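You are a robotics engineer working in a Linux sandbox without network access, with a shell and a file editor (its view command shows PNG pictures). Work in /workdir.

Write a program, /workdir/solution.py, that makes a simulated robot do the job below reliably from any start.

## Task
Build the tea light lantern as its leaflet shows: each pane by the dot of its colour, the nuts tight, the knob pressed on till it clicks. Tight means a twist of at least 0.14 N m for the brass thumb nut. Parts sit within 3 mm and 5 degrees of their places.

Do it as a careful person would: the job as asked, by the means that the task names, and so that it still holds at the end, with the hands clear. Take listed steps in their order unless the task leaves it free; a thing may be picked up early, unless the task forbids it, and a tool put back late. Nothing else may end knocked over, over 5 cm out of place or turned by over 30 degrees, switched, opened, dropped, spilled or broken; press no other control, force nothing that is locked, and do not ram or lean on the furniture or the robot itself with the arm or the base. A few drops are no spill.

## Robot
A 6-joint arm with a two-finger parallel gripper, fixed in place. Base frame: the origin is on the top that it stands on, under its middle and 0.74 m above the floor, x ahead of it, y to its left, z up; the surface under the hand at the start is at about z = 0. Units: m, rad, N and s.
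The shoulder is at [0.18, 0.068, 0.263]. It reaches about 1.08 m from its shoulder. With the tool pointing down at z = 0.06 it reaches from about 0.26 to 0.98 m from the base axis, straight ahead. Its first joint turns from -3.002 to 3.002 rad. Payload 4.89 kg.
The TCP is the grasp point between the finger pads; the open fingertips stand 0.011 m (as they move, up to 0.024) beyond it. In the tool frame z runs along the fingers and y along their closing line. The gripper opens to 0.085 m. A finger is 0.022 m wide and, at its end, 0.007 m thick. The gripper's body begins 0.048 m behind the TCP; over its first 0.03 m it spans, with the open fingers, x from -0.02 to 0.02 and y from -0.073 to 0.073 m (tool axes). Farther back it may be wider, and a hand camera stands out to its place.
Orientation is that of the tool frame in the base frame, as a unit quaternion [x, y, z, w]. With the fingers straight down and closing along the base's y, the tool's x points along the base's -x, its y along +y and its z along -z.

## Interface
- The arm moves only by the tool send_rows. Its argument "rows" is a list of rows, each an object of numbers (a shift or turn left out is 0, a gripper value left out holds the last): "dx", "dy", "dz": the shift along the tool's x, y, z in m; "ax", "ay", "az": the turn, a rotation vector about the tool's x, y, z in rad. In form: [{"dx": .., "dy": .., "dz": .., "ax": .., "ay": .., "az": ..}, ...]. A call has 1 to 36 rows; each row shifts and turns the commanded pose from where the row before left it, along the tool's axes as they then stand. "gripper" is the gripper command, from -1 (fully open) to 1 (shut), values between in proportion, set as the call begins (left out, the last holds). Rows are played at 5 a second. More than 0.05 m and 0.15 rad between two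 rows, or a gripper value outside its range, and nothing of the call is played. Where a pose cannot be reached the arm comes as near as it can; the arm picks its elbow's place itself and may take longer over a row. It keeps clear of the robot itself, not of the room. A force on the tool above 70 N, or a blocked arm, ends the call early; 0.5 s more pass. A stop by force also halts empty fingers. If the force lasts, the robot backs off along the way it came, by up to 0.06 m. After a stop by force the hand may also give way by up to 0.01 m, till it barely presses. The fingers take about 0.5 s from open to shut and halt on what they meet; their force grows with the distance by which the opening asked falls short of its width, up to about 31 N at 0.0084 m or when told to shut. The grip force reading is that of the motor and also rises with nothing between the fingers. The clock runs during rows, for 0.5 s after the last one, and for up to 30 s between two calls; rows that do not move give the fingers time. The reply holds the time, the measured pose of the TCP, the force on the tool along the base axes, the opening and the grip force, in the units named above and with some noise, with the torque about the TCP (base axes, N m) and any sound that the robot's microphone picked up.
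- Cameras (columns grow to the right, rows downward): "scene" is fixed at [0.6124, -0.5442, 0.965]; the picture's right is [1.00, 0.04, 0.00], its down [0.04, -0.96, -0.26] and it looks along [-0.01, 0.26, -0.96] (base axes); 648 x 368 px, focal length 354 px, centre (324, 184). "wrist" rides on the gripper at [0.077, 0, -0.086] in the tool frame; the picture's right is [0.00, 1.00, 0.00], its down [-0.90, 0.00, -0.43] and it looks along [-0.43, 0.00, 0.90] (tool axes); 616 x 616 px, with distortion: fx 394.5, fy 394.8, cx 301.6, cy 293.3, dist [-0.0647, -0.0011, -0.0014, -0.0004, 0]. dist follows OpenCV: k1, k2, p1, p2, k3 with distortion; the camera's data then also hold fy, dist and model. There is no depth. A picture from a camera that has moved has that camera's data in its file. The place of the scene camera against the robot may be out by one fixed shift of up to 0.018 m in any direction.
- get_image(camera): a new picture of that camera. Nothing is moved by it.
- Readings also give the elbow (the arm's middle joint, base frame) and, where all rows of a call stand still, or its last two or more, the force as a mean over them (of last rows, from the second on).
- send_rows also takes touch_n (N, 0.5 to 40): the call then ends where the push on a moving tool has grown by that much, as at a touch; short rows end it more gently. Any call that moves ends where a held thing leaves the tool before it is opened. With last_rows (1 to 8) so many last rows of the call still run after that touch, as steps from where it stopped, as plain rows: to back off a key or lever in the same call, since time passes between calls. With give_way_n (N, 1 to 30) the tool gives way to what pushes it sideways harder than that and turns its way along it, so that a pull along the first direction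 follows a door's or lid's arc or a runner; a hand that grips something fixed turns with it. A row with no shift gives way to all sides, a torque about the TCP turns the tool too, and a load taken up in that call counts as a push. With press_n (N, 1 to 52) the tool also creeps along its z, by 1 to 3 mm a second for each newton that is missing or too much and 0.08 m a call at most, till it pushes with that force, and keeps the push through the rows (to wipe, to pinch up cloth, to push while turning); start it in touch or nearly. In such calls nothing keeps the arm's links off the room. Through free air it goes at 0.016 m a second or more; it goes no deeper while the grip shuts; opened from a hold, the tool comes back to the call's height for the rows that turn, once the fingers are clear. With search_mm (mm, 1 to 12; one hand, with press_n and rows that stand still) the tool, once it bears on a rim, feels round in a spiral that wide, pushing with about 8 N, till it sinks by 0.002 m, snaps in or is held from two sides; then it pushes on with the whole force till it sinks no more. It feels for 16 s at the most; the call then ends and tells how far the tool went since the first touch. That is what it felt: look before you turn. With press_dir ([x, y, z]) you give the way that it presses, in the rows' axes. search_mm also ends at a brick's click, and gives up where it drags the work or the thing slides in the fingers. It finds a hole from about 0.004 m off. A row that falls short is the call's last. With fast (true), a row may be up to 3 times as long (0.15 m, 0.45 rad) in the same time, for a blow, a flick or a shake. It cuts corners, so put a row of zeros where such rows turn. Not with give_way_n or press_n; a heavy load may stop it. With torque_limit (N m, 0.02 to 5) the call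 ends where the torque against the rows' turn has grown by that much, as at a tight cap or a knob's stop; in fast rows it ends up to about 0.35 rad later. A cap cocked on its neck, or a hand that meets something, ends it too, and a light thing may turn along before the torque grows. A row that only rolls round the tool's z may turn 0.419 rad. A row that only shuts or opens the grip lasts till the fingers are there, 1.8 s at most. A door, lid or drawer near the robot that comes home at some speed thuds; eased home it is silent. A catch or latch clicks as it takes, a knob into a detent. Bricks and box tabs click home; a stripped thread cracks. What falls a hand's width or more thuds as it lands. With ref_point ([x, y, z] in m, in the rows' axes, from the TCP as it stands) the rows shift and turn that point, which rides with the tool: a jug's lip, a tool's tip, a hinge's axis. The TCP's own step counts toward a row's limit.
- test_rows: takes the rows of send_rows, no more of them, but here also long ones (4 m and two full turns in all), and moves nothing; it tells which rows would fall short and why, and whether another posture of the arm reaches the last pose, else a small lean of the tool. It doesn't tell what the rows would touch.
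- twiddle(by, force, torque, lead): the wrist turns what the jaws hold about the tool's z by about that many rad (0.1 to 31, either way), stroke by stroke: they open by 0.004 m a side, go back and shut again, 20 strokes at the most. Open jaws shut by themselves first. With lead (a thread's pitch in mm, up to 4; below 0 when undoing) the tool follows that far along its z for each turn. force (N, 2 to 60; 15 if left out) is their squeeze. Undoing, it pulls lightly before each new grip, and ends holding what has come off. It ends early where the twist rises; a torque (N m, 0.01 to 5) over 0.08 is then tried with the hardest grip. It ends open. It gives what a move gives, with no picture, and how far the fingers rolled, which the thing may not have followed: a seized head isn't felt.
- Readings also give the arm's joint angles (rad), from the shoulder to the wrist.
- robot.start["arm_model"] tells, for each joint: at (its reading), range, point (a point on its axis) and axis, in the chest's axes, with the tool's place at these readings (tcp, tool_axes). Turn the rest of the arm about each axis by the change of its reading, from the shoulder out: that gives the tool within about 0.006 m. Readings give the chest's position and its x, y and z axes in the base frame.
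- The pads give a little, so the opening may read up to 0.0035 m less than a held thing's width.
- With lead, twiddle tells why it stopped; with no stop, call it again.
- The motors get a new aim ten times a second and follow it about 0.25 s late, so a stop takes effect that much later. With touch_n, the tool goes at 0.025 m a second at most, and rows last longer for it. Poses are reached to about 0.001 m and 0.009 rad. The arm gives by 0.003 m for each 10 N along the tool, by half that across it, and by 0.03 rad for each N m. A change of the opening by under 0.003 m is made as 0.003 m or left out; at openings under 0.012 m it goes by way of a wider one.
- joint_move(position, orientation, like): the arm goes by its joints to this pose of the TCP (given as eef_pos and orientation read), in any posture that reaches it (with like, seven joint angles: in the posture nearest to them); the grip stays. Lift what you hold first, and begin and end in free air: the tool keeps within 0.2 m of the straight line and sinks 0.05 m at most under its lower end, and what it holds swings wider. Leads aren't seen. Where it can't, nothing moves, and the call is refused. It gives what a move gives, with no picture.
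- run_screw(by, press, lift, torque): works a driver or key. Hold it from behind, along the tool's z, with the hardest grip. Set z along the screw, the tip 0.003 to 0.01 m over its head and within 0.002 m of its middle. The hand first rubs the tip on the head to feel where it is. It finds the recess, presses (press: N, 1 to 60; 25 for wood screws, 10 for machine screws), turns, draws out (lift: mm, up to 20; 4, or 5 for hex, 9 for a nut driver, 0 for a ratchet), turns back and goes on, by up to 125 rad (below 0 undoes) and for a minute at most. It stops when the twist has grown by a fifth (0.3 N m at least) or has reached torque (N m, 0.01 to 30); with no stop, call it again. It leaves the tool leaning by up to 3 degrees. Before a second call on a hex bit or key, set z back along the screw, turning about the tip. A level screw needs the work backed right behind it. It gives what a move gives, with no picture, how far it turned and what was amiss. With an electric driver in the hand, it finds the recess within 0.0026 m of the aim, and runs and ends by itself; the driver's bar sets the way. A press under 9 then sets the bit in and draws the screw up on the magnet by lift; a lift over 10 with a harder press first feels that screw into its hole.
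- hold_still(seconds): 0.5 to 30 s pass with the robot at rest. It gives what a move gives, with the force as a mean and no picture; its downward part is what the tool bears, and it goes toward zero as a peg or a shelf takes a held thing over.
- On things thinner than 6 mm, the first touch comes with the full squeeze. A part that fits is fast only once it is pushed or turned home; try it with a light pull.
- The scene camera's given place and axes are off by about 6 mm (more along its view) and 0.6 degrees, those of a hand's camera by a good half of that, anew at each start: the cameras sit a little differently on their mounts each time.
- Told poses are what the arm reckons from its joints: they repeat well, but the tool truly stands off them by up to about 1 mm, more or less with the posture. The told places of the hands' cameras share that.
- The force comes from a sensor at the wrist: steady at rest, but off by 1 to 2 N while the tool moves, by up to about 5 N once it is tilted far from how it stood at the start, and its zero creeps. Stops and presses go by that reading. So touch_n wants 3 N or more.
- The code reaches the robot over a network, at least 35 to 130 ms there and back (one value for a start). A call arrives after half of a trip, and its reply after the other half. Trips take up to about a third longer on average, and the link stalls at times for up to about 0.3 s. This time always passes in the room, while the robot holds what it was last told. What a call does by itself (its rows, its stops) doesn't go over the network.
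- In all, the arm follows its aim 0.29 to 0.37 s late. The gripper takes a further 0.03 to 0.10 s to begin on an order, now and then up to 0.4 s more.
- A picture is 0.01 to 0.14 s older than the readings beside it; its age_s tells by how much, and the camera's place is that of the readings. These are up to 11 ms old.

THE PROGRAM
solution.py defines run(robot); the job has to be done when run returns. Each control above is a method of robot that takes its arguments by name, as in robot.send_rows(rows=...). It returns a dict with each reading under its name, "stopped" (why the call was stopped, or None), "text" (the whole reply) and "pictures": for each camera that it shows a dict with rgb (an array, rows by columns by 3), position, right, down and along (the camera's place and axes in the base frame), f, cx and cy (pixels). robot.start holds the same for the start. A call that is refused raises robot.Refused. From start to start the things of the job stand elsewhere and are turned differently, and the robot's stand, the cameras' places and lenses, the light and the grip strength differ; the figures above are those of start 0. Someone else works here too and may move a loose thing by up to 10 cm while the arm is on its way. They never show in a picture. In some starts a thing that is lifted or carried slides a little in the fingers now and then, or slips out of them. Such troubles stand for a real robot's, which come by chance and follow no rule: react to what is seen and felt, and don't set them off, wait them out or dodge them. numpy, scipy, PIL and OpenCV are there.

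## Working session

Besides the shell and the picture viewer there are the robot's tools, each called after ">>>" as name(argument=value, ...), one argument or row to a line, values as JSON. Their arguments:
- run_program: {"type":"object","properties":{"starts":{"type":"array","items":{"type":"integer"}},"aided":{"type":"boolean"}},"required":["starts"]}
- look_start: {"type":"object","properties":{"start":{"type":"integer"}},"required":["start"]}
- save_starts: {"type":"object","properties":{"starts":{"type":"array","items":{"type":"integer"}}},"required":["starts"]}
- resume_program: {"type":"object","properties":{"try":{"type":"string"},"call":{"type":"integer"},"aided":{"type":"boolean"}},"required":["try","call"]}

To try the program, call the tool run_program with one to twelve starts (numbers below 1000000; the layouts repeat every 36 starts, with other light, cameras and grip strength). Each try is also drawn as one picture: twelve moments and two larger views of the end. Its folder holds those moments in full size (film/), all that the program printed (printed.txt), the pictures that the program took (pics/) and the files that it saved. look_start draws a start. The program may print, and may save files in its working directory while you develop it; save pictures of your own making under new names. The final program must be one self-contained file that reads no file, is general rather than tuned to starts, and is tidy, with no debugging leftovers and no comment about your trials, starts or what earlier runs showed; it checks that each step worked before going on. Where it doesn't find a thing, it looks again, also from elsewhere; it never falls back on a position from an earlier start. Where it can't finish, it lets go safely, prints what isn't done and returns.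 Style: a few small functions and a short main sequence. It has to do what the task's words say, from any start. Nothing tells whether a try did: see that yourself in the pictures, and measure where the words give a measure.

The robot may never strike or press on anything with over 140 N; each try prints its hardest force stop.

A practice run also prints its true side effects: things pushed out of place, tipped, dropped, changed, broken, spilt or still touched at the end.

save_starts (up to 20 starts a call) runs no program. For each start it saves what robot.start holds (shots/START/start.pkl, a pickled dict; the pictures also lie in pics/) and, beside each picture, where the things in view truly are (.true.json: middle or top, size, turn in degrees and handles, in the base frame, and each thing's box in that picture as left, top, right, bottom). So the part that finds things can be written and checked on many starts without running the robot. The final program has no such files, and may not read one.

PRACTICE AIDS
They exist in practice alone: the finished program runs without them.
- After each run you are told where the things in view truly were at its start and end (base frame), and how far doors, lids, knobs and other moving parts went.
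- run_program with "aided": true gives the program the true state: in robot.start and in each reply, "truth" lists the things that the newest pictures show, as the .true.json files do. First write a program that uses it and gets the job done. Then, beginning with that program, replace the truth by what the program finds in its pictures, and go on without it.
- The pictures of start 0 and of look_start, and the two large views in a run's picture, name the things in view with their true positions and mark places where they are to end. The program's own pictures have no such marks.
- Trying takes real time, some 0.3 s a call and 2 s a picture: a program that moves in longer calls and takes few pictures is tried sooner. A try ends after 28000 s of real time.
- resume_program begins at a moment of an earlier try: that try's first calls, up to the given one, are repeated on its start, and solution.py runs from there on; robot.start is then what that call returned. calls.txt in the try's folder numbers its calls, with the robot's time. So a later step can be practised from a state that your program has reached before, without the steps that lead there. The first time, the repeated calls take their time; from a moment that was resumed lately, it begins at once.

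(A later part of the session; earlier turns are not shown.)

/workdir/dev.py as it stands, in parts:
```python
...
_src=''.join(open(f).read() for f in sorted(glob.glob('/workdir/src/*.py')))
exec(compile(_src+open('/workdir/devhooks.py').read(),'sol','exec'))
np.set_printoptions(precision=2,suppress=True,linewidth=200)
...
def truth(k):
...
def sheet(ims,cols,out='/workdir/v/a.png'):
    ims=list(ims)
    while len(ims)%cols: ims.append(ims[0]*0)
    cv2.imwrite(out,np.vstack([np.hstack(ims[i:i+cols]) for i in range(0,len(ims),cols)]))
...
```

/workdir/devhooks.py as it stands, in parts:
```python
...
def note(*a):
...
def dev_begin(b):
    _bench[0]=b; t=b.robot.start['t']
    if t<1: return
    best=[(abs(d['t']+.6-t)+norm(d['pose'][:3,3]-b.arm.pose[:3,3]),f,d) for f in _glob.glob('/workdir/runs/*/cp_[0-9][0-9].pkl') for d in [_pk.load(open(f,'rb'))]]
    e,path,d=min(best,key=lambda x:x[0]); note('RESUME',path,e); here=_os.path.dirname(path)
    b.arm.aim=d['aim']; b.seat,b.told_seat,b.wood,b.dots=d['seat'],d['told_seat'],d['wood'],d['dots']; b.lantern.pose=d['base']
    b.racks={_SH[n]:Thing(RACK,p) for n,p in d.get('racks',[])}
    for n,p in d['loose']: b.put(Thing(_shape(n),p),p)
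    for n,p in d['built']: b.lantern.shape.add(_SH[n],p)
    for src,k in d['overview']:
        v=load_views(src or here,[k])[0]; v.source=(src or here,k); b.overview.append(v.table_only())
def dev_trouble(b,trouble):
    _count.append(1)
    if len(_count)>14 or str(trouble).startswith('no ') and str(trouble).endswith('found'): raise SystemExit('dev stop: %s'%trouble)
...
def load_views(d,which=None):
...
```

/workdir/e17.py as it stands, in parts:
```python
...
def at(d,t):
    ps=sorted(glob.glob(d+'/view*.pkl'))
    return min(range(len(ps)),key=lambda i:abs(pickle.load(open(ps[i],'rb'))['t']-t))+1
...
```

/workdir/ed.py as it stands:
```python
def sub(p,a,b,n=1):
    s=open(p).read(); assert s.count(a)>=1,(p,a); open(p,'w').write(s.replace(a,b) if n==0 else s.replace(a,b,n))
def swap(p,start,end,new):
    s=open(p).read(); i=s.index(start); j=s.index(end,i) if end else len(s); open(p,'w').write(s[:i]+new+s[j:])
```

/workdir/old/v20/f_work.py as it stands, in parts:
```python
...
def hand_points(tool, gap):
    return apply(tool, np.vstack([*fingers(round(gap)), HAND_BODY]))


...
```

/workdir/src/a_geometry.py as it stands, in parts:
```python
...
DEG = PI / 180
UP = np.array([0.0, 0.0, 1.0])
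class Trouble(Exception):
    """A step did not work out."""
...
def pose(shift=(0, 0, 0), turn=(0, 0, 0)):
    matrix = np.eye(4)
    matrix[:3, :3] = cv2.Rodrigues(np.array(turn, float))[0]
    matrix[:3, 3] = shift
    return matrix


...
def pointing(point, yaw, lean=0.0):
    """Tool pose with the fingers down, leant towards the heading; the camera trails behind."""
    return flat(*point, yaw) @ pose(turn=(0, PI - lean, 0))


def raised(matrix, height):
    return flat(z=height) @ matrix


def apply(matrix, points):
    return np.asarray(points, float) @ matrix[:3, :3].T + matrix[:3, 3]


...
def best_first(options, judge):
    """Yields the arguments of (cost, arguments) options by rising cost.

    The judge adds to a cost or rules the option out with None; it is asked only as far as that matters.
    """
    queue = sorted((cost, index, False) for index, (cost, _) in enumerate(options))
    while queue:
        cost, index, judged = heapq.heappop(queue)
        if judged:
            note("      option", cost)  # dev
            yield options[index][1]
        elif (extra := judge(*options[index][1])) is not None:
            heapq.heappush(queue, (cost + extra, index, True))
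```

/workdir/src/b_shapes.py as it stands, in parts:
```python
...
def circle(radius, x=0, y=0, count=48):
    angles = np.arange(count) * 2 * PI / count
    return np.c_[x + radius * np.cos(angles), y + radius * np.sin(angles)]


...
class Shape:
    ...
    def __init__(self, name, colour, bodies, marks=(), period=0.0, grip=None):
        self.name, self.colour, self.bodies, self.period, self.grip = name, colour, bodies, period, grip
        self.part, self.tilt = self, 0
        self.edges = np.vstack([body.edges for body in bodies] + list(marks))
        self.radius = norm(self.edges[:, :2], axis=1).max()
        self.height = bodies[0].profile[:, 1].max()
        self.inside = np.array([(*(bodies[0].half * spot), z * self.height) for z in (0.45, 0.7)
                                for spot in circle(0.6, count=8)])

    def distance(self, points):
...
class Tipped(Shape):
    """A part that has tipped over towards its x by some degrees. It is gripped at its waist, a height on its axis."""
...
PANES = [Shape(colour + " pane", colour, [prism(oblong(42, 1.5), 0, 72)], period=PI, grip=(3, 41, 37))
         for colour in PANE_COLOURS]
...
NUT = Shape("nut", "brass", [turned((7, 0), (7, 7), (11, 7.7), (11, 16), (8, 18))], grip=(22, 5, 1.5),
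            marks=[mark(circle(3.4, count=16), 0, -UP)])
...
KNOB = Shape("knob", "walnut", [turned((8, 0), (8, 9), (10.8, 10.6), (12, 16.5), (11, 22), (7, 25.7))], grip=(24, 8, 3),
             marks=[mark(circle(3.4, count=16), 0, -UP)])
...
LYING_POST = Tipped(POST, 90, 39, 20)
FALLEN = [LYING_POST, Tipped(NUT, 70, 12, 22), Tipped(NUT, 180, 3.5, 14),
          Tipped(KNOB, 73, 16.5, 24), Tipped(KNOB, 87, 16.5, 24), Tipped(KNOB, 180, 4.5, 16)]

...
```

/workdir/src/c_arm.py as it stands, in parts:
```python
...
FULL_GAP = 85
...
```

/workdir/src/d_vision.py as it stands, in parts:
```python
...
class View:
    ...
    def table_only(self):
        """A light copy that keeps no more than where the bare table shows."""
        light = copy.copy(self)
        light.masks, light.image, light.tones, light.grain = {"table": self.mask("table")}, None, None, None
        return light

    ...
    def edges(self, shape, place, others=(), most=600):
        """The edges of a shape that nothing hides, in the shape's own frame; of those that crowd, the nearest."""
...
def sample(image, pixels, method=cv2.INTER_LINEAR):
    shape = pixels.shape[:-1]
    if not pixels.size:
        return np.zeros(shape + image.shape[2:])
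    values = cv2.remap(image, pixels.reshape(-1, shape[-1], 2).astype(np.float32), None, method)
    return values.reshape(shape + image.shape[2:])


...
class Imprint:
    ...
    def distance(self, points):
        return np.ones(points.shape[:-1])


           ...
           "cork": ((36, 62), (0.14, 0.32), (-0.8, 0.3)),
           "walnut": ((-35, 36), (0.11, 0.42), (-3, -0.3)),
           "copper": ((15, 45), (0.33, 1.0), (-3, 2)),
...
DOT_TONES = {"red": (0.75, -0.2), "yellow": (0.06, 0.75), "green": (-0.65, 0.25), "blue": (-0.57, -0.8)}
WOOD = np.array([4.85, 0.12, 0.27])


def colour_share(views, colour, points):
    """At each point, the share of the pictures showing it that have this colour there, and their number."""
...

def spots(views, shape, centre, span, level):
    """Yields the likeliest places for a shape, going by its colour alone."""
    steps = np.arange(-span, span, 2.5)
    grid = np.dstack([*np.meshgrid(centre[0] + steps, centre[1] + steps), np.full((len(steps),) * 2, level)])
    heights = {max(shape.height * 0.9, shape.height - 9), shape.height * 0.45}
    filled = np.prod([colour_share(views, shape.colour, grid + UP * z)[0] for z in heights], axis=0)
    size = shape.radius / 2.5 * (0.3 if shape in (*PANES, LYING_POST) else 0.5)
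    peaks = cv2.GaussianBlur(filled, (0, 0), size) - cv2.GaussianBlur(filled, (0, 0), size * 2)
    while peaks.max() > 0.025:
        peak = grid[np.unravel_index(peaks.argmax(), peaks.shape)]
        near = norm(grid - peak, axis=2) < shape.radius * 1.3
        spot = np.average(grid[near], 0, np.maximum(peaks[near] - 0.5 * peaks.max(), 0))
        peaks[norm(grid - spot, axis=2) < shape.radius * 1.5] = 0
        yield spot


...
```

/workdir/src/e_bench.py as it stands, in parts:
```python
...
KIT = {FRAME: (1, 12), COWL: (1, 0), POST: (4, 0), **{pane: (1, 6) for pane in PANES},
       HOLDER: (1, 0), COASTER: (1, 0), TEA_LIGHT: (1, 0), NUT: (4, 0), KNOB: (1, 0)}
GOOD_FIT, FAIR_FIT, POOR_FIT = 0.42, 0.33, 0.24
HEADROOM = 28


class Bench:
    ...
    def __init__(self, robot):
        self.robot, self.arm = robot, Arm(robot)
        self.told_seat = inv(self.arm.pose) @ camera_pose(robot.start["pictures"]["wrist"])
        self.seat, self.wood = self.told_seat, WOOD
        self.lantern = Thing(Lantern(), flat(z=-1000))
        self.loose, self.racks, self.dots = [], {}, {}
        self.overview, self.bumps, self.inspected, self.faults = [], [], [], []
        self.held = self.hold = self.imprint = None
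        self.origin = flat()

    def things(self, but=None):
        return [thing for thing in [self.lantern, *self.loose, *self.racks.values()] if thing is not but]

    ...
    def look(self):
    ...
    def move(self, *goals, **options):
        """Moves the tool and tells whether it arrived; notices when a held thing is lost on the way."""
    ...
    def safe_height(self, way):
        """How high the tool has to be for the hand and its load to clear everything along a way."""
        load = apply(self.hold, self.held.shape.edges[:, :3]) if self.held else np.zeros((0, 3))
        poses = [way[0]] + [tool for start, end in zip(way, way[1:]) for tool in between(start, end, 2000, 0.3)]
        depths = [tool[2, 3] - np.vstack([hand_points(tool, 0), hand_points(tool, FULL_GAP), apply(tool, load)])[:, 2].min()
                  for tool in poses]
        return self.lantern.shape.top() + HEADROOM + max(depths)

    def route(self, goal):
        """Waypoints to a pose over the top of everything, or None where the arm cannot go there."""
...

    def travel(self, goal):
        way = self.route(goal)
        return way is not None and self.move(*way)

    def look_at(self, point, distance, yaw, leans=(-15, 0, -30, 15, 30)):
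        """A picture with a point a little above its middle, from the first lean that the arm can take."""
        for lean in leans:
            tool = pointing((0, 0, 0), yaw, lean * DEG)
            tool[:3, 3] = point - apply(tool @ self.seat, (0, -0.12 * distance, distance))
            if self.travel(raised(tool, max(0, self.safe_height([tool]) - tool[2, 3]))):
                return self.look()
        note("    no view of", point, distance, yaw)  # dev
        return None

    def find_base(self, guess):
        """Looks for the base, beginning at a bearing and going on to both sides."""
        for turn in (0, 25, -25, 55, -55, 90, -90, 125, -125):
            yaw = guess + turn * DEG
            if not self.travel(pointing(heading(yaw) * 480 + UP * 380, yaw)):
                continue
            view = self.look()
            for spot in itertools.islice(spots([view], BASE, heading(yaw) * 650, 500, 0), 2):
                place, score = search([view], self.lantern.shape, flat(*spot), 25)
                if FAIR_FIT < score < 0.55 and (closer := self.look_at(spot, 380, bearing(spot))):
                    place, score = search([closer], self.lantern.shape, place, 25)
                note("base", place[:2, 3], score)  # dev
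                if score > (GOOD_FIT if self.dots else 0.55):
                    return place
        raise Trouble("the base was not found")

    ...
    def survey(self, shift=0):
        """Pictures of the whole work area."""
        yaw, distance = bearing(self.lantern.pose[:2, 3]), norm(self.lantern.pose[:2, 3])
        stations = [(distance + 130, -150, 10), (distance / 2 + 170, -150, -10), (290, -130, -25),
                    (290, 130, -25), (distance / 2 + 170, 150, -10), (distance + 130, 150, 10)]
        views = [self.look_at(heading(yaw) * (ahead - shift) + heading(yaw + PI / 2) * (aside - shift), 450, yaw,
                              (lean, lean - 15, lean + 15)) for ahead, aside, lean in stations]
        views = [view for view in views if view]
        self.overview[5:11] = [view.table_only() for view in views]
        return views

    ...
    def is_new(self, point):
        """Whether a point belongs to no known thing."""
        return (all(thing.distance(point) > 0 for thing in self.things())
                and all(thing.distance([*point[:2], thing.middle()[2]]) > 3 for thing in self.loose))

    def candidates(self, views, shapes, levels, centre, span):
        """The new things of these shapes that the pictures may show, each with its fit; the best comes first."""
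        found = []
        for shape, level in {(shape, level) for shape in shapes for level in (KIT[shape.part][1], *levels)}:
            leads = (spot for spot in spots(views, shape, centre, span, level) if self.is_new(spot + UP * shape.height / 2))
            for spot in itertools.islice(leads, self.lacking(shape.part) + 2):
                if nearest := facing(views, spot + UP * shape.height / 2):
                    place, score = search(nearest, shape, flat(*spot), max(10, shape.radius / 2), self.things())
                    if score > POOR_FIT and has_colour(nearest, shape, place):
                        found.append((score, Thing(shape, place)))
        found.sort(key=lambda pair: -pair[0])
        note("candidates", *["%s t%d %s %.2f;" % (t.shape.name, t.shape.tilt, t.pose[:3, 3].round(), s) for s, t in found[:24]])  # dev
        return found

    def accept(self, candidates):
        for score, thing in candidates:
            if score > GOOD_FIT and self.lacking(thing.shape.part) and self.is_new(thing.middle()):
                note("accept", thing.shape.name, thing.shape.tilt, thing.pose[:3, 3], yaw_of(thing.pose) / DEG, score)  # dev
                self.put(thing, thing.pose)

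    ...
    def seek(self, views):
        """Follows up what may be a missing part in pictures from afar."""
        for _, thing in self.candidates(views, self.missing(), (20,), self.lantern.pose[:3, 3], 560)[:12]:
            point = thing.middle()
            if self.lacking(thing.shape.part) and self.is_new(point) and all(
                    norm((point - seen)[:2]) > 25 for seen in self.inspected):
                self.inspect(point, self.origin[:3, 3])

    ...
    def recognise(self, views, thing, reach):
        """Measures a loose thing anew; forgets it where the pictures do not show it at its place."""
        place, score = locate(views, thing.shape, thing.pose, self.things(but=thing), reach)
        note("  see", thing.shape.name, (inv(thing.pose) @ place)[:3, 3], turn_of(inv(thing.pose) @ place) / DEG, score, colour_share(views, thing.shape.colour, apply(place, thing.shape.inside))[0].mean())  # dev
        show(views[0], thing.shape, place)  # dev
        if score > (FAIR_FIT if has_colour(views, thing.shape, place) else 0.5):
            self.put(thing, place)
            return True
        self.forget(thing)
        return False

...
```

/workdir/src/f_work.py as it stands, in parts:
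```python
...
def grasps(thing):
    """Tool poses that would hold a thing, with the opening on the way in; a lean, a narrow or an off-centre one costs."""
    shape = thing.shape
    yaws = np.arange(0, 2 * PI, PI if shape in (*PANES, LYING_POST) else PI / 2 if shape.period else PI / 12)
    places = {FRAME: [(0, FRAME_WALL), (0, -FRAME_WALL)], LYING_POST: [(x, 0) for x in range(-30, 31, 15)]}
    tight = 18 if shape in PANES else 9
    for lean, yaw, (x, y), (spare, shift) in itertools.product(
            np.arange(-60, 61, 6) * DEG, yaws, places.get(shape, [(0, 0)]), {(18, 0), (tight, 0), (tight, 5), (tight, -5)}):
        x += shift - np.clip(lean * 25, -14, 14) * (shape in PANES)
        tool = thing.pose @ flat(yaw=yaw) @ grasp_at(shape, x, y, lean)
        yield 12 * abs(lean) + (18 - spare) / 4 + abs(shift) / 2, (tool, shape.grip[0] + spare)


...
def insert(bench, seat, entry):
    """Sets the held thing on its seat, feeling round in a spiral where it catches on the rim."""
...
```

```bash
cd /workdir && sed -n 247,279p runs/023_start0/log.txt | cut -c1-250; echo; sed -n 245,284p runs/023_start7/log.txt | cut -c1-250; echo; grep -n "" runs/023_start22/log.txt | sed -n 160,400p | grep -E "see|grasp|accept|TROUBLE|closed|touch|RESULT|DROP|lower|cand" | cut -c1-220 | tail -42
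```

```text
 643 DROPPED knob
 652   see nut [0.23 0.13 0.00] [0.00 0.00 0.00] 0.64 1.00
 652   see post [-0.32 -0.32 0.00] [0.00 0.00 -0.01] 0.57 0.81
 652 candidates knob t73 [ 575. -560.    0.] 0.46; knob t0 [ 574. -559.    0.] 0.42; knob t180 [ 575. -560.    0.] 0.39; knob t87 [ 577. -568.    0.] 0.36; knob t180 [ 574. -556.   20.] 0.33; knob t87 [ 574. -564.   20.] 0.30; knob t0 [ 570. -558.   
 668 candidates knob t73 [ 575. -560.    0.] 0.46; knob t87 [ 575. -560.    0.] 0.33; knob t180 [ 573. -562.    0.] 0.28; knob t0 [ 574. -559.    0.] 0.27;
 668 accept knob 73 [575.3 -560.1 0.00] 134.55 0.46
 668       option 11.63
 668 grasp knob 73 [573.5 -558.3 31.8] posture [-1.01 -0.22 190.6] lean 6.00 way 3 opening 42 hold x 0.83
 676   see knob [-0.30 0.48 0.00] [0.00 0.00 -0.75] 0.40 1.00
 687   see knob [0.10 -0.28 0.00] [0.00 0.00 0.35] 0.41 1.00
 688   closed 24 19.00 24.20 17.80
 688   hold moved [0.28 -0.68 -0.03] [-0.24 0.00 -0.50] 0.42
 690       option 0.85
 690       option 1.11
 690       option 1.44
 690       option 1.84
 690       option 1.88
 690       option 1.94
 690       option 1.95
 690       option 1.96
 690       option 1.96
 690       option 1.99
 690       option 2.00
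 690       option 2.01
 690 touch down knob 15 [567.4 -549.7 0.00] lean 51.92
 701   lower 30.00 True foot [-202.5 -137.9 30.1] [-0.10 0.00 0.50]
 704   miss [-0.07 -0.12 0.80] 2
 706     stop [556.5 -561.0 41.3] gap 24.20 stopped in row 8: the force on the tool changed by as much as was asked; the commanded pose now lies on the ro 
 706   lower 6.00 False foot [-202.9 -136.7 12.3] [-0.40 0.00 1.50]
 720 candidates
 727   see nut [0.01 -0.19 0.00] [0.00 0.00 0.00] 0.64 1.00
 727   see post [0.25 0.33 0.00] [0.00 0.00 -0.20] 0.59 0.81
 727 candidates

 621 DROPPED knob
 630   see holder [-0.07 -0.13 0.00] [0.00 0.00 0.00] 0.75 1.00
 630 candidates knob t0 [ 490. -464.   20.] 0.51; knob t73 [ 487. -466.    0.] 0.38; knob t87 [ 487. -466.    0.] 0.36; knob t87 [ 492. -466.   20.] 0.26; knob t87 [ 714. -226.   20.] 0.26;
 645 candidates knob t180 [ 487. -466.    0.] 0.61; knob t0 [ 487. -466.    0.] 0.41; knob t180 [ 486. -467.    6.] 0.38; knob t180 [ 486. -466.   12.] 0.31; knob t73 [ 486. -467.    0.] 0.30; knob t87 [ 487. -466.    6.] 0.30; knob t87 [ 488. -466. 
 645 accept knob 180 [487.5 -466.5 0.00] 0.00 0.61
 645       option 14.38
 645 grasp knob 180 [496.4 -481.9 32.8] posture [-1.04 0.00 63.0] lean 48.00 way 3 opening 34 hold x -12.41
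 661   see knob [-0.01 0.09 0.00] [0.00 0.00 0.00] 0.52 0.19
 670   see knob [0.18 0.02 0.00] [0.00 0.00 0.00] 0.49 0.69
 671   closed 16 11.00 15.10 18.50
 671   hold moved [0.43 -0.32 0.47] [0.03 -0.04 -0.00] 0.17
 673       option 0.80
 673       option 0.91
 673       option 1.10
 673       option 1.22
 673       option 1.43
 673       option 1.48
 673       option 1.48
 673       option 1.51
 673       option 1.64
 673       option 1.66
 673       option 1.68
 673       option 1.69
 673 touch down knob 90 [534.0 -540.7 0.00] lean 42.12
 682   lower 30.00 True foot [-217.5 -64.1 29.9] [1.10 1.30 -0.10]
 683   miss [0.35 -0.27 -1.26] 0
 686   lower 6.00 True foot [-217.3 -64.7 6.09] [1.00 1.10 0.20]
 688     stop [520.3 -540.3 33.9] gap 15.10 stopped in row 7: the force on the tool changed by as much as was asked; the commanded pose now lies on the ro 
 688   lower -12.00 False foot [-217.3 -64.4 2.39] [1.20 1.20 0.60]
 703 candidates knob t87 [ 544. -545.    0.] 0.42; knob t73 [ 545. -545.    0.] 0.32; knob t180 [ 545. -545.    0.] 0.26; knob t87 [ 538. -544.    6.] 0.25;
 714   see holder [0.07 -0.31 0.00] [0.00 0.00 0.00] 0.74 1.00
 714 candidates knob t73 [ 544. -546.    0.] 0.37; knob t87 [ 543. -546.    0.] 0.37; knob t87 [ 554. -286.   20.] 0.35; knob t0 [ 537. -544.    0.] 0.29; knob t73 [ 552. -287.   20.] 0.26; knob t73 [ 544. -543.   20.] 0.26; knob t180 [ 540. -546.   
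 726 candidates knob t180 [ 561. -262.    6.] 0.34; knob t0 [ 559. -262.    0.] 0.32; knob t180 [ 557. -262.    0.] 0.32; knob t180 [ 561. -261.   12.] 0.32; knob t0 [ 560. -261.    6.] 0.31; knob t0 [ 560. -257.   12.] 0.27; knob t180 [ 560. -256.  
 743 candidates knob t87 [ 543. -545.    0.] 0.36; knob t0 [ 537. -545.    0.] 0.32; knob t73 [ 916. -256.   20.] 0.28; knob t0 [ 533. -538.   20.] 0.27; knob t73 [ 544. -546.    0.] 0.27; knob t73 [ 927. -259.    0.] 0.26; knob t87 [ 926. -261.    0
 760 candidates
 786 candidates knob t73 [ 927. -251.   20.] 0.39; knob t73 [ 948. -252.    0.] 0.39; knob t180 [ 525. -539.   20.] 0.33; knob t87 [ 949. -253.    0.] 0.31; knob t87 [ 928. -250.   20.] 0.31; knob t0 [ 523. -540.   20.] 0.30; knob t87 [808. -71.   0.
 786     no view of [947.7 -251.7 12.3] 220 -1.86
 796 candidates knob t0 [ 907. -246.   20.] 0.25; knob t0 [ 907. -246.   20.] 0.24;
 816 candidates
 816 TROUBLE knob dev: none

254: 620   see coaster [0.49 0.17 0.00] [0.00 0.00 0.00] 0.71 1.00
255: 620   see nut [-1.14 -0.54 0.00] [0.00 0.00 0.00] 0.65 1.00
256: 620   see nut [-0.65 -0.59 0.00] [0.00 0.00 -0.00] 0.66 1.00
257: 620 candidates knob t180 [ 408. -367.   20.] 0.51; knob t0 [ 409. -367.   20.] 0.46; knob t87 [ 374. -219.   20.] 0.42; knob t73 [ 539. -239.   20.] 0.36; knob t73 [ 405. -367.    0.] 0.34; knob t73 [ 373. -221.   2
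258: 636 candidates knob t180 [ 406. -368.    0.] 0.63; knob t0 [ 405. -367.    0.] 0.42; knob t180 [ 405. -367.    6.] 0.36; knob t73 [ 405. -368.    0.] 0.34; knob t87 [ 384. -329.    0.] 0.34; knob t0 [ 404. -366.    
259: 636 accept knob 180 [405.7 -368.1 0.00] 0.00 0.63
261: 636 grasp knob 180 [410.3 -385.3 32.8] posture [-1.15 0.11 207.0] lean 48.00 way 3 opening 34 hold x -12.41
262: 661   see knob [0.17 -0.22 0.00] [0.00 0.00 0.00] 0.57 0.25
263: 668   see knob [0.24 -0.31 0.00] [0.00 0.00 0.00] 0.48 0.62
264: 670   closed 16 11.00 19.50 25.40
265: 671 TROUBLE knob the fingers did not close on the knob as they should
266: 679   see coaster [-0.31 -0.19 0.00] [0.00 0.00 0.00] 0.72 1.00
267: 679   see nut [0.00 -0.27 0.00] [0.00 0.00 0.00] 0.67 1.00
268: 679 candidates knob t180 [ 406. -368.    0.] 0.69; knob t0 [ 405. -368.    0.] 0.56; knob t180 [ 403. -368.   20.] 0.49; knob t0 [ 401. -369.   20.] 0.43; knob t87 [ 548. -237.   20.] 0.39; knob t73 [ 405. -367.    
269: 694 candidates knob t180 [ 406. -368.    0.] 0.64; knob t0 [ 405. -367.    0.] 0.42; knob t180 [ 405. -368.    6.] 0.37; knob t73 [ 405. -368.    0.] 0.33; knob t87 [ 404. -369.    0.] 0.33; knob t0 [ 405. -367.    
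270: 694 accept knob 180 [405.8 -367.9 0.00] 0.00 0.64
272: 694 grasp knob 180 [410.5 -385.2 32.8] posture [-1.15 0.11 207.1] lean 48.00 way 3 opening 34 hold x -12.41
273: 720   see knob [0.01 -0.48 0.00] [0.00 0.00 0.00] 0.57 0.31
274: 728   see knob [0.43 0.12 0.00] [0.00 0.00 0.00] 0.47 0.69
275: 730   closed 16 11.00 19.50 33.10
276: 732 TROUBLE knob the fingers did not close on the knob as they should
277: 740   see coaster [0.08 0.02 0.00] [0.00 0.00 0.00] 0.72 1.00
278: 740   see nut [0.06 0.07 0.00] [0.00 0.00 0.00] 0.66 1.00
279: 740 candidates knob t180 [ 406. -368.    0.] 0.69; knob t0 [ 405. -368.    0.] 0.57; knob t180 [ 405. -365.   20.] 0.51; knob t0 [ 402. -367.   20.] 0.48; knob t87 [ 548. -238.   20.] 0.40; knob t73 [ 405. -368.    
280: 755 candidates knob t180 [ 406. -368.    0.] 0.63; knob t0 [ 405. -367.    0.] 0.42; knob t180 [ 405. -368.    6.] 0.38; knob t87 [ 384. -329.    0.] 0.35; knob t0 [ 404. -366.    6.] 0.31; knob t73 [ 405. -368.    
281: 755 accept knob 180 [405.6 -367.7 0.00] 0.00 0.63
283: 755 grasp knob 180 [410.3 -384.9 32.8] posture [-1.15 0.11 207.4] lean 48.00 way 3 opening 34 hold x -12.41
284: 781   see knob [-0.02 -0.12 0.00] [0.00 0.00 0.00] 0.58 0.25
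285: 789   see knob [0.42 -0.13 0.00] [0.00 0.00 0.00] 0.47 0.56
286: 791   closed 16 11.00 19.50 33.20
287: 792 TROUBLE knob the fingers did not close on the knob as they should
288: 800   see coaster [0.02 -0.15 0.00] [0.00 0.00 0.00] 0.72 1.00
289: 800   see nut [-0.06 -0.14 0.00] [0.00 0.00 0.00] 0.66 1.00
290: 800 candidates knob t180 [ 406. -367.    0.] 0.71; knob t0 [ 405. -367.    0.] 0.60; knob t180 [ 406. -365.   20.] 0.52; knob t0 [ 406. -364.   20.] 0.46; knob t73 [ 405. -367.    0.] 0.38; knob t87 [ 550. -236.   2
291: 816 candidates knob t180 [ 406. -367.    0.] 0.64; knob t0 [ 406. -366.    0.] 0.43; knob t180 [ 407. -367.    6.] 0.39; knob t87 [ 404. -368.    0.] 0.33; knob t87 [ 385. -329.    0.] 0.33; knob t0 [ 404. -365.    
292: 816 accept knob 180 [406.0 -367.2 0.00] 0.00 0.64
294: 816 grasp knob 180 [410.6 -384.4 32.8] posture [-1.15 0.11 207.6] lean 48.00 way 3 opening 34 hold x -12.41
295: 842   see knob [-0.18 -0.60 0.00] [0.00 0.00 0.00] 0.56 0.31
296: 852   see knob [0.62 0.28 0.00] [0.00 0.00 0.00] 0.48 0.69
297: 854   closed 16 11.00 19.50 33.40
298: 855 TROUBLE knob the fingers did not close on the knob as they should
299: 855 RESULT failed knob
```

```bash
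cd /workdir && cat ed.py lint.py e6.py && cat > /tmp/p.py <<'E'
import sys; sys.path.insert(0,'/workdir')
from ed import *
B='src/b_shapes.py'; D='src/d_vision.py'; E='src/e_bench.py'; F='src/f_work.py'; G='src/g_main.py'
sub(B,'''        self.inside = np.array([(*(bodies[0].half * spot), z * self.height) for z in (0.45, 0.7)
                                for spot in circle(0.6, count=8)])
''','''        steps = np.linspace(-0.75, 0.75, 5)
        points = np.array(list(itertools.product(steps, steps, (0.3, 0.5, 0.7)))) * abs(bodies[0].edges[:, :3]).max(0)
        self.inside = points[bodies[0].distance(points) < 0]
''',1)
sub(B,'''FALLEN = [LYING_POST, Tipped(NUT, 70, 12, 22), Tipped(NUT, 180, 3.5, 14),
          Tipped(KNOB, 73, 16.5, 24), Tipped(KNOB, 87, 16.5, 24), Tipped(KNOB, 180, 4.5, 16)]''',
'''FALLEN = [LYING_POST, *[Tipped(NUT, tilt, 12, 22) for tilt in (70, 90, 180)],
          *[Tipped(KNOB, tilt, 16.5, 24) for tilt in (73, 80, 87, 180)]]''',1)
sub(D,'"walnut": ((-35, 36), (0.11, 0.42), (-3, -0.3))','"walnut": ((-60, 36), (0.11, 0.42), (-3, -0.25))',1)
sub(D,'''def spots(views''','''def open_table(views):
    """A map of the table as far as it shows bare, together with the gaps that small things on it leave."""
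    steps = np.arange(-MAP_SPAN, MAP_SPAN, MAP_CELL)
    grid = np.dstack([*np.meshgrid(steps, steps), np.zeros((len(steps),) * 2)])
    bare = np.uint8(colour_share(views, "table", grid)[0] > 0.3)
    for operation, size in ((cv2.MORPH_OPEN, 3), (cv2.MORPH_CLOSE, 23)):
        bare = cv2.morphologyEx(bare, operation, cv2.getStructuringElement(cv2.MORPH_ELLIPSE, (size, size)))
    return bare


def spots(views''',1)
sub(D,'''WOOD = np.array([4.85, 0.12, 0.27])
''','''WOOD = np.array([4.85, 0.12, 0.27])
MAP_SPAN, MAP_CELL = 1300, 10.0
''',1)
E
python /tmp/p.py; cat > e18.py <<'E'
from dev import *
ims=[]
for d in sorted(glob.glob('runs/020_start*'))+sorted(glob.glob('runs/023_start*')):
    k=int(d.split('start')[1])
    ps=sorted(glob.glob(d+'/view*.pkl')); ms=[pickle.load(open(p,'rb')) for p in ps[:20]]
    n=next(i for i,m in enumerate(ms) if m['things'])
    vs=load_views(d,range(max(1,n-10),n+1))
    t=time.time(); M=open_table(vs); dt=time.time()-t
    im=cv2.resize(M*120,None,fx=2,fy=2,interpolation=0); im=np.dstack([im]*3); bad=[]
    for th in truth(k):
        p=(th.pose[:2,3]+MAP_SPAN)/MAP_CELL; ok=M[int(round(p[1])),int(round(p[0]))]
        cv2.circle(im,tuple((p*2).astype(int).tolist()),2,(0,255,0) if ok else (0,0,255),-1)
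        if not ok: bad.append(th.shape.name)
    cv2.circle(im,(260,260),4,(255,0,0),-1)
    im=im[::-1][130:,220:].copy(); cv2.putText(im,str(k),(5,20),0,.7,(0,255,255),2); ims.append(im); print(d,len(vs),'%.2f'%dt,bad)
sheet(ims,5)
E
python e18.py
```

```text
def sub(p,a,b,n=1):
    s=open(p).read(); assert s.count(a)>=1,(p,a); open(p,'w').write(s.replace(a,b) if n==0 else s.replace(a,b,n))
def swap(p,start,end,new):
    s=open(p).read(); i=s.index(start); j=s.index(end,i) if end else len(s); open(p,'w').write(s[:i]+new+s[j:])
import ast,inspect,builtins,sys,symtable
src=open('/workdir/solution.py').read(); g={'__name__':'x'}; exec(compile(src,'s','exec'),g); tree=ast.parse(src)
meth={}
for c in g.values():
    if inspect.isclass(c) and c.__module__=='x':
        for n,f in vars(c).items():
            if inspect.isfunction(f): meth.setdefault(n,[]).append(f)
def ok(f,n,extra):
    try: inspect.signature(f).bind(*[0]*(len(n.args)+extra),**{k.arg:0 for k in n.keywords if k.arg}); return True
    except TypeError: return False
for n in ast.walk(tree):
    if isinstance(n,ast.Call) and not any(isinstance(a,ast.Starred) for a in n.args):
        if isinstance(n.func,ast.Name) and getattr(g.get(n.func.id),'__module__','')=='x' and n.func.id!='Trouble' and not ok(g[n.func.id],n,0): print('args',n.lineno,n.func.id)
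        if isinstance(n.func,ast.Attribute) and n.func.attr in meth and n.func.attr!='__init__' and not any(ok(f,n,1) for f in meth[n.func.attr]) and n.func.attr not in('add','read'): print('args',n.lineno,n.func.attr)
stored={n.attr for n in ast.walk(tree) if isinstance(n,ast.Attribute) and isinstance(n.ctx,ast.Store)}
for n in ast.walk(tree):
    if isinstance(n,ast.Attribute) and isinstance(n.value,ast.Name) and n.value.id in('bench','self','arm','thing','shape','view') and n.attr not in stored and n.attr not in meth: print('attr',n.lineno,n.attr)
def walk(t):
    for s in t.get_symbols():
        if t.get_name()!='top' and s.is_global() and s.is_referenced() and s.get_name() not in g and not hasattr(builtins,s.get_name()): print('undefined',t.get_name(),s.get_name())
    for c in t.get_children(): walk(c)
walk(symtable.symtable(src,'s','exec'))
used={n.id for n in ast.walk(tree) if isinstance(n,ast.Name) and isinstance(n.ctx,ast.Load)}|{n.attr for n in ast.walk(tree) if isinstance(n,ast.Attribute)}
print('unused',[k for k in list(g)+list(meth) if k not in used and not k.startswith('_') and k!='run'])
from dev import *
import dev
dev.note=lambda *a:None
dev.doubt=lambda p,v:0
dev.colour_share=lambda v,c,p:(np.ones(p.shape[:-1]),1)
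class FA:
    pose=flat(500,-300,200)
    def can_pass(s,*w): return all(reachable(t) and strain(t)<2.5 for t in w)
class FB(Bench):
    def __init__(s,T):
        s.arm=FA(); s.overview=[]; s.held=None; s.racks={}; s.bumps=[]; s.seat=CAM; s.loose=[]
        s.lantern=Thing(Lantern(),[t for t in T if t.shape is BASE][0].pose)
        for t in T:
            if t.shape is not BASE: s.put(t,t.pose)
    def route(s,g): return [g] if s.arm.can_pass(g) else None
def layout(k):
    U=[]
    for t in truth(k):
        if not any(u.shape is t.shape and norm(u.pose[:3,3]-t.pose[:3,3])<5 for u in U): U.append(t)
    return U
if __name__=='__main__':
  for k in eval(sys.argv[1]):
    U=layout(k)
    if not any(t.shape is BASE for t in U): print(k,'no base'); continue
    b=FB(U); out=[]; t0=time.time()
    for shape,seat,entry in leaflet(dict(red=0,yellow=1,green=2,blue=3)):
        c=[t for t in b.loose if t.shape is shape]
        if c:
            th=min(c,key=lambda thing: abs(norm(thing.pose[:2, 3]) - 600))
            try:
                tool,op,way=plan_grasp(b,th,seat); P=placings(b,shape,inv(tool)@th.pose,seat); lean=(PI-tilt_of(tool))/DEG
                if lean>1 or not P or op<shape.grip[0]+10: out.append('%s%.0f%s%s'%(shape.name[:4],lean,'!' if not P else '','n'*(op<shape.grip[0]+10)))
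            except Trouble as e: out.append('XX '+shape.name+str(th.pose[:2,3]))
            b.loose.remove(th)
        b.lantern.shape.add(shape,raised(seat,-6) if shape is NUT else seat)
    print(k,len(U),' '.join(out),'%.0fs'%(time.time()-t0),flush=True)
runs/020_start1 11 0.07 []
runs/020_start11 11 0.07 []
runs/020_start15 11 0.07 []
runs/020_start2 11 0.07 []
runs/020_start22 11 0.06 []
runs/020_start3 11 0.07 []
runs/020_start33 11 0.07 []
runs/020_start4 11 0.07 []
runs/020_start5 11 0.06 []
runs/020_start6 11 0.06 []
runs/020_start7 11 0.06 []
runs/020_start8 11 0.07 []
runs/023_start0 11 0.06 []
runs/023_start22 11 0.07 []
runs/023_start7 11 0.07 []
```

View /workdir/v/a.png

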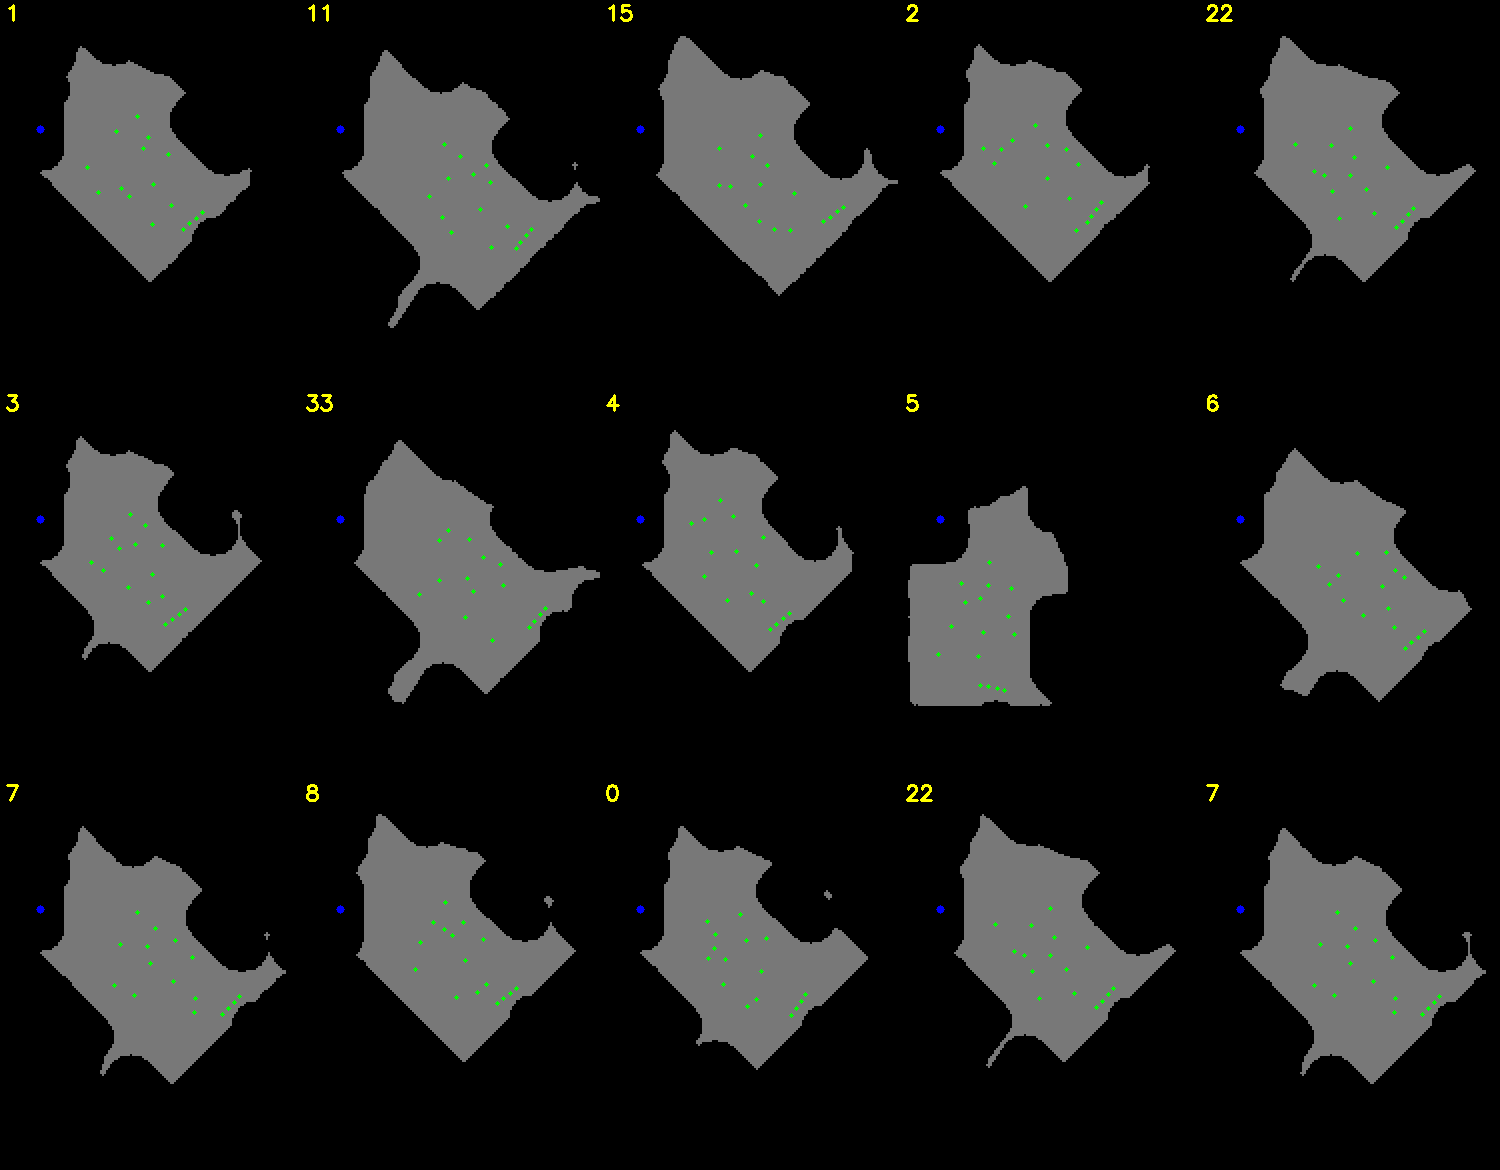

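```bash
cd /workdir && cat > /tmp/p.py <<'E'
import sys; sys.path.insert(0,'/workdir')
from ed import *
B='src/b_shapes.py'; D='src/d_vision.py'; E='src/e_bench.py'; F='src/f_work.py'; G='src/g_main.py'
swap(D,'def open_table(views)','def spots(views','''def open_table(views, things):
    """A map of the table as far as it shows bare or bears known things, with the gaps that small things leave."""
    steps = np.arange(-MAP_SPAN, MAP_SPAN, MAP_CELL)
    grid = np.dstack([*np.meshgrid(steps, steps), np.zeros((len(steps),) * 2)])
    bare = colour_share(views, "table", grid)[0] > 0.3
    for thing in things:
        bare |= norm(grid[..., :2] - thing.pose[:2, 3], axis=2) < thing.shape.radius
    for operation, size in ((cv2.MORPH_OPEN, 3), (cv2.MORPH_CLOSE, 15)):
        bare = cv2.morphologyEx(np.uint8(bare), operation, cv2.getStructuringElement(cv2.MORPH_ELLIPSE, (size, size)))
    return bare


''')
sub(E,'''HEADROOM = 28
''','''HEADROOM, TALLEST = 28, 290
''')
sub(E,'''        self.held = self.hold = self.imprint = None
''','''        self.held = self.hold = self.imprint = self.map = None
''')
swap(E,'    def travel(self, goal)','    def find_base','''    def travel(self, goal):
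        """Goes to a pose over the top of everything; tells whether the arm could."""
        way = self.route(goal)
        arrived = way is not None and self.move(*way)
        if way and self.arm.reply["stopped"]:
            raise Trouble("the hand met something on its way")
        return arrived

    def over_table(self, points):
        """Whether all the points lie over the open table, where nothing tall stands."""
        return self.map is None or sample(self.map, (points[:, :2] + MAP_SPAN) / MAP_CELL, cv2.INTER_NEAREST).all()

    def look_at(self, point, distance, yaw, leans=(-15, 0, -30, 15, 30)):
        """A picture with a point a little above its middle, from the first lean that is safe and within reach."""
        for farther, lean in itertools.product((1, 1.3, 1.7) if distance < 350 else (1,), leans):
            tool = pointing((0, 0, 0), yaw, lean * DEG)
            tool[:3, 3] = point - apply(tool @ self.seat, np.array((0, -0.12, 1)) * distance * farther)
            tool = raised(tool, max(0, self.safe_height([tool]) - tool[2, 3]))
            hand = hand_points(tool, FULL_GAP)
            if self.over_table(hand[hand[:, 2] < TALLEST]) and self.travel(tool):
                return self.look()
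        note("    no view of", point, distance, yaw)  # dev
        return None

''')
sub(E,'''        self.overview[5:11] = [view.table_only() for view in views]
''','''        self.overview[5:11] = [view.table_only() for view in views]
''')
sub(E,'''            leads = (spot for spot in spots(views, shape, centre, span, level) if self.is_new(spot + UP * shape.height / 2))
''','''            leads = (spot for spot in spots(views, shape, centre, span, level)
                     if self.over_table(spot[None]) and self.is_new(spot + UP * shape.height / 2))
''')
sub(E,'''    def accept(self, candidates):
        for score, thing in candidates:
            if score > GOOD_FIT and''','''    def accept(self, candidates):
        for score, thing in candidates:
            if score > GOOD_FIT - 0.04 * bool(thing.shape.tilt) and''')
sub(E,'''        """Follows up what may be a missing part in pictures from afar."""
''','''        """Follows up what may be a missing part in pictures from afar."""
        self.map = open_table(self.overview, self.things())
''')
sub(E,'''else 0.5):
            self.put''','''else GOOD_FIT + 0.03):
            self.put''')
sub(F,'''        x += shift - np.clip(lean * 25, -14, 14) * (shape in PANES)
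''','''        x += shift - np.clip(lean * 25, -14, 14) * (shape in PANES) + 3.5 * np.sign(lean) * (shape.tilt == 180)
''')
sub('devhooks.py','''        v=load_views(src or here,[k])[0]; v.source=(src or here,k); b.overview.append(v.table_only())
''','''        v=load_views(src or here,[k])[0]; v.source=(src or here,k); b.overview.append(v.table_only())
    b.map=open_table(b.overview,b.things())
''')
sub('src/a_geometry.py','''            note("      option", cost)  # dev
''','')
E
python /tmp/p.py; python - <<'E'
import sys; sys.path.insert(0,'/workdir')
from dev import *
for s in [*KIT,*FALLEN]: print(s.name,s.tilt,len(s.inside),np.round(s.inside.min(0),1),np.round(s.inside.max(0),1),np.round(s.grip,1))
E
cat e16.py; cat e15.py
```

```text
frame 0 75 [-45.8 -45.8   3. ] [45.8 45.8  7. ] [30.   1.5  1.5]
cowl 0 19 [-13.9 -13.9  15. ] [13.9 13.9 35. ] [28 24 22]
post 0 75 [-7.5 -7.5 23.4] [ 7.5  7.5 54.6] [20 50 46]
red pane 0 75 [-31.5  -1.1  21.6] [31.5  1.1 50.4] [ 3 41 37]
yellow pane 0 75 [-31.5  -1.1  21.6] [31.5  1.1 50.4] [ 3 41 37]
green pane 0 75 [-31.5  -1.1  21.6] [31.5  1.1 50.4] [ 3 41 37]
blue pane 0 75 [-31.5  -1.1  21.6] [31.5  1.1 50.4] [ 3 41 37]
holder 0 63 [-16.5 -16.5   3.9] [16.5 16.5  9.1] [44.   6.5  1.5]
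coaster 0 63 [-21.  -21.    3.9] [21.  21.   9.1] [56.   6.5  1.5]
tea light 0 63 [-14.2 -14.2   5.4] [14.2 14.2 12.6] [38 12  8]
nut 0 51 [-8.2 -8.2  5.4] [ 8.2  8.2 12.6] [22.   5.   1.5]
knob 0 51 [-9.  -9.   7.7] [ 9.  9. 18.] [24  8  3]
post 90 75 [-15.6  -7.5   2.5] [15.6  7.5 17.5] [20.   5.5  1.5]
nut 70 51 [-7.6 -8.2  3. ] [ 3.4  8.2 19.7] [22.   7.3  1.5]
nut 90 51 [-6.6 -8.2  2.8] [ 0.6  8.2 19.2] [22.   6.5  1.5]
nut 180 51 [-8.2 -8.2  5.4] [ 8.2  8.2 12.6] [22.   1.5  1.5]
knob 73 51 [-9.7 -9.   2.8] [ 4.   9.  21.4] [24.   7.9  1.5]
knob 80 51 [-9.4 -9.   2.3] [ 3.   9.  20.9] [24.   7.3  1.5]
knob 87 51 [-9.  -9.   2.8] [ 2.  9. 21.] [24.   7.4  1.5]
knob 180 51 [-9.  -9.   7.7] [ 9.  9. 18.] [24.   4.7  1.5]
from e6 import *
rng=np.random.default_rng(1)
for k in (0,7):
  for shape in FALLEN:
    b=FB(layout(k)); 
    while True:
        p=flat(*(b.lantern.pose[:2,3]+rng.uniform(-220,220,2)),0,rng.uniform(0,7))
        if clearance(apply(p,shape.edges[:,:3]),b.things())>0: break
    th=Thing(shape,p); b.put(th,p); t0=time.time()
    try: tool,op,way=plan_grasp(b,th,flat())
    except Trouble as e: print(e); continue
    t1=time.time(); hold=inv(tool)@p; b.held=th; O=list(overturns(shape,hold))
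    th.shape,b.hold=O[0] if O else (shape,hold); P=free_places(b)
    print(k,shape.name,shape.tilt,p[:2,3],'pick lean %.0f'%(180-tilt_of(tool)/DEG),'hold',hold[:3,3],op,'-> tilt',th.shape.tilt,'lean %.0f'%(180-tilt_of(b.hold)/DEG),len(P),P and (P[0][:2,3],np.array(posture(P[0]@inv(b.hold)))),'%.0f %.0fs'%(t1-t0,time.time()-t1),flush=True)
from e14 import *
import dev
dev.note=lambda *a:None
ims=[]
for d,n,p,yaw,tilt,ks in drops():
    if n not in sys.argv[1].split(','): continue
    part=dev._SH[n]; views=load_views(d,ks); others=[views[0].lantern]+[t for t in views[0].things if t.shape.name!='junk']
    res=[];t0=time.time()
    for shape in [part]+[s for s in FALLEN if s.part is part]:
        for level in (0,6,12,20):
            for spot in itertools.islice((s for s in spots(views,shape,p,90,level) if all(o.distance(s+UP*shape.height/2)>0 for o in others)),2):
                place,score=search(views,shape,flat(*spot),max(10,shape.radius/2),others)
                if has_colour(views,shape,place): res.append((score,shape.tilt,level,norm((place@(shape.rest if shape.tilt else np.eye(4))@flat(z=part.height/2))[:3,3]-p),shape,place))
    res.sort(key=lambda r:-r[0])
    print(d[-7:],n,tilt,' | '.join('%.2f t%d l%d e%.1f'%r[:4] for r in res[:5]),'%.0fs'%(time.time()-t0),flush=True)
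    if res: ims.append(overlay(views[0],[Thing(*res[0][4:])],box=Thing(*res[0][4:]),size=200))
sheet(ims,6)
```

```bash
cd /workdir && cat e14.py; cat x_drop.py; grep -h -i "pane" runs/021_*/log.txt runs/022_*/log.txt | grep -iE "drop|rest|fell|tilt" | cut -c1-200 | head -30
```

```text
from dev import *
import re
def drops():
    out=[]
    for f in sorted(glob.glob('runs/021_*/log.txt')):
        for l in open(f):
            m=re.match(r'\s*\d+ DROP (.*) \[(.*)\] moved \S+ (\S+) (\S+) \(.*\) \((.*)\)',l)
            if m: out.append((os.path.dirname(f),m[1],np.array(m[2].split(),float),float(m[3]),float(m[4]),[int(x) for x in m[5].split()]))
    return out
def crop(v,p,r,size=200):
    c=v.project(p[None])[0]; h=int(r*395/norm(v.pose[:3,3]-p)); lo=np.clip(c-h,0,616-2*h).astype(int)
    return cv2.resize(v.rgb[lo[1]:lo[1]+2*h,lo[0]:lo[0]+2*h,::-1],(size,size),interpolation=cv2.INTER_CUBIC)
if __name__=='__main__':
    ims=[]
    for d,n,p,yaw,tilt,ks in drops():
        if n in sys.argv[1].split(','):
            for v in load_views(d,ks):
                im=crop(v,p,float(sys.argv[2])); cv2.putText(im,'%s %s %d'%(d[-7:],n,tilt),(2,12),0,.4,(0,255,0)); ims.append(im)
    sheet(ims,6)


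def dev_drop(bench, rng, height=None):
    thing = bench.held
    places = free_places(bench)
    for place in places[rng.integers(0, 4):]:
        tool = raised(place, height or rng.uniform(70, 130)) @ inv(bench.hold)
        tool = tool @ pose(turn=(0, rng.uniform(-0.3, 0.3), 0))
        if bench.travel(tool):
            break
    bench.held = None
    bench.loose.remove(thing)
    bench.arm.grip(GRIPS[thing.shape][0] + 5)
    bench.robot.hold_still(seconds=2)
    bench.arm.grip(FULL_GAP)
    return place


def dev_truths(reply, shape):
    tr = reply["truth"]
    return [t for t in (tr["things"] if isinstance(tr, dict) else tr) if shape.name in t["name"] and (shape is not TEA_LIGHT or "white" in t["name"])]


def run(robot):
    bench = Bench(robot)
    dev_begin(bench)
    get_bearings(bench)
    rng = np.random.default_rng(int(abs(bench.lantern.pose[0, 3]) * 10))
    steps = {s[0]: s for s in leaflet(bench.dots)}
    for shape in [NUT, POST, KNOB, NUT, COASTER, HOLDER, TEA_LIGHT, POST, COWL, PANES[0], NUT, FRAME]:
        try:
            pick(bench, bench.find(shape) if any(t.shape is shape for t in bench.loose) else None or [][0], steps[shape][1])
            place = dev_drop(bench, rng)
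            c = dev_truths(robot.get_image(camera="scene"), shape)
            v = bench.look_at(place[:3, 3], 340, bearing(place[:2, 3]))
            tr = v.meta["truth"]
            c += [t for t in (tr["things"] if isinstance(tr, dict) else tr) if shape.name in t["name"] and (shape is not TEA_LIGHT or "white" in t["name"])]
            t = min(c, key=lambda t: norm(np.array(t["centre"]) * 1000 - place[:3, 3]))
            p = np.array(t["centre"]) * 1000
            vs = [bench.look_at(p, 220, bearing(p) + turn, (lean, -10, -25, 20)) for turn, lean in ((-1.6, 10), (0, -10), (1.2, 10))]
            note("DROP", shape.name, p, "moved", norm(p[:2] - place[:2, 3]), t["yaw"], t["tilt"], t["foot_top_z"], [v.number for v in vs if v])
            bench.loose.append(Thing(Shape("junk", "none", [turned((shape.height / 2 + shape.radius / 2, 0), (shape.height / 2 + shape.radius / 2, 30))]), flat(*p[:2])))
            _SH["junk"] = bench.loose[-1].shape
        except (Trouble, IndexError, ValueError) as trouble:
            note("TROUBLE", shape.name, trouble)
            if not bench.held:
                bench.move(raised(bench.arm.aim, 70))
    withdraw(bench)
 388 DROP red pane [607.0 -674.0 36.0] moved 182.04 132.00 180 (0.00 0.07) (71 72 73)
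 389 DROP red pane [318.0 -338.0 15.0] moved 86.46 -24.00 90 (0.01 0.02) (66 67 68)grep: runs/022_*/log.txt: No such file or directory
```

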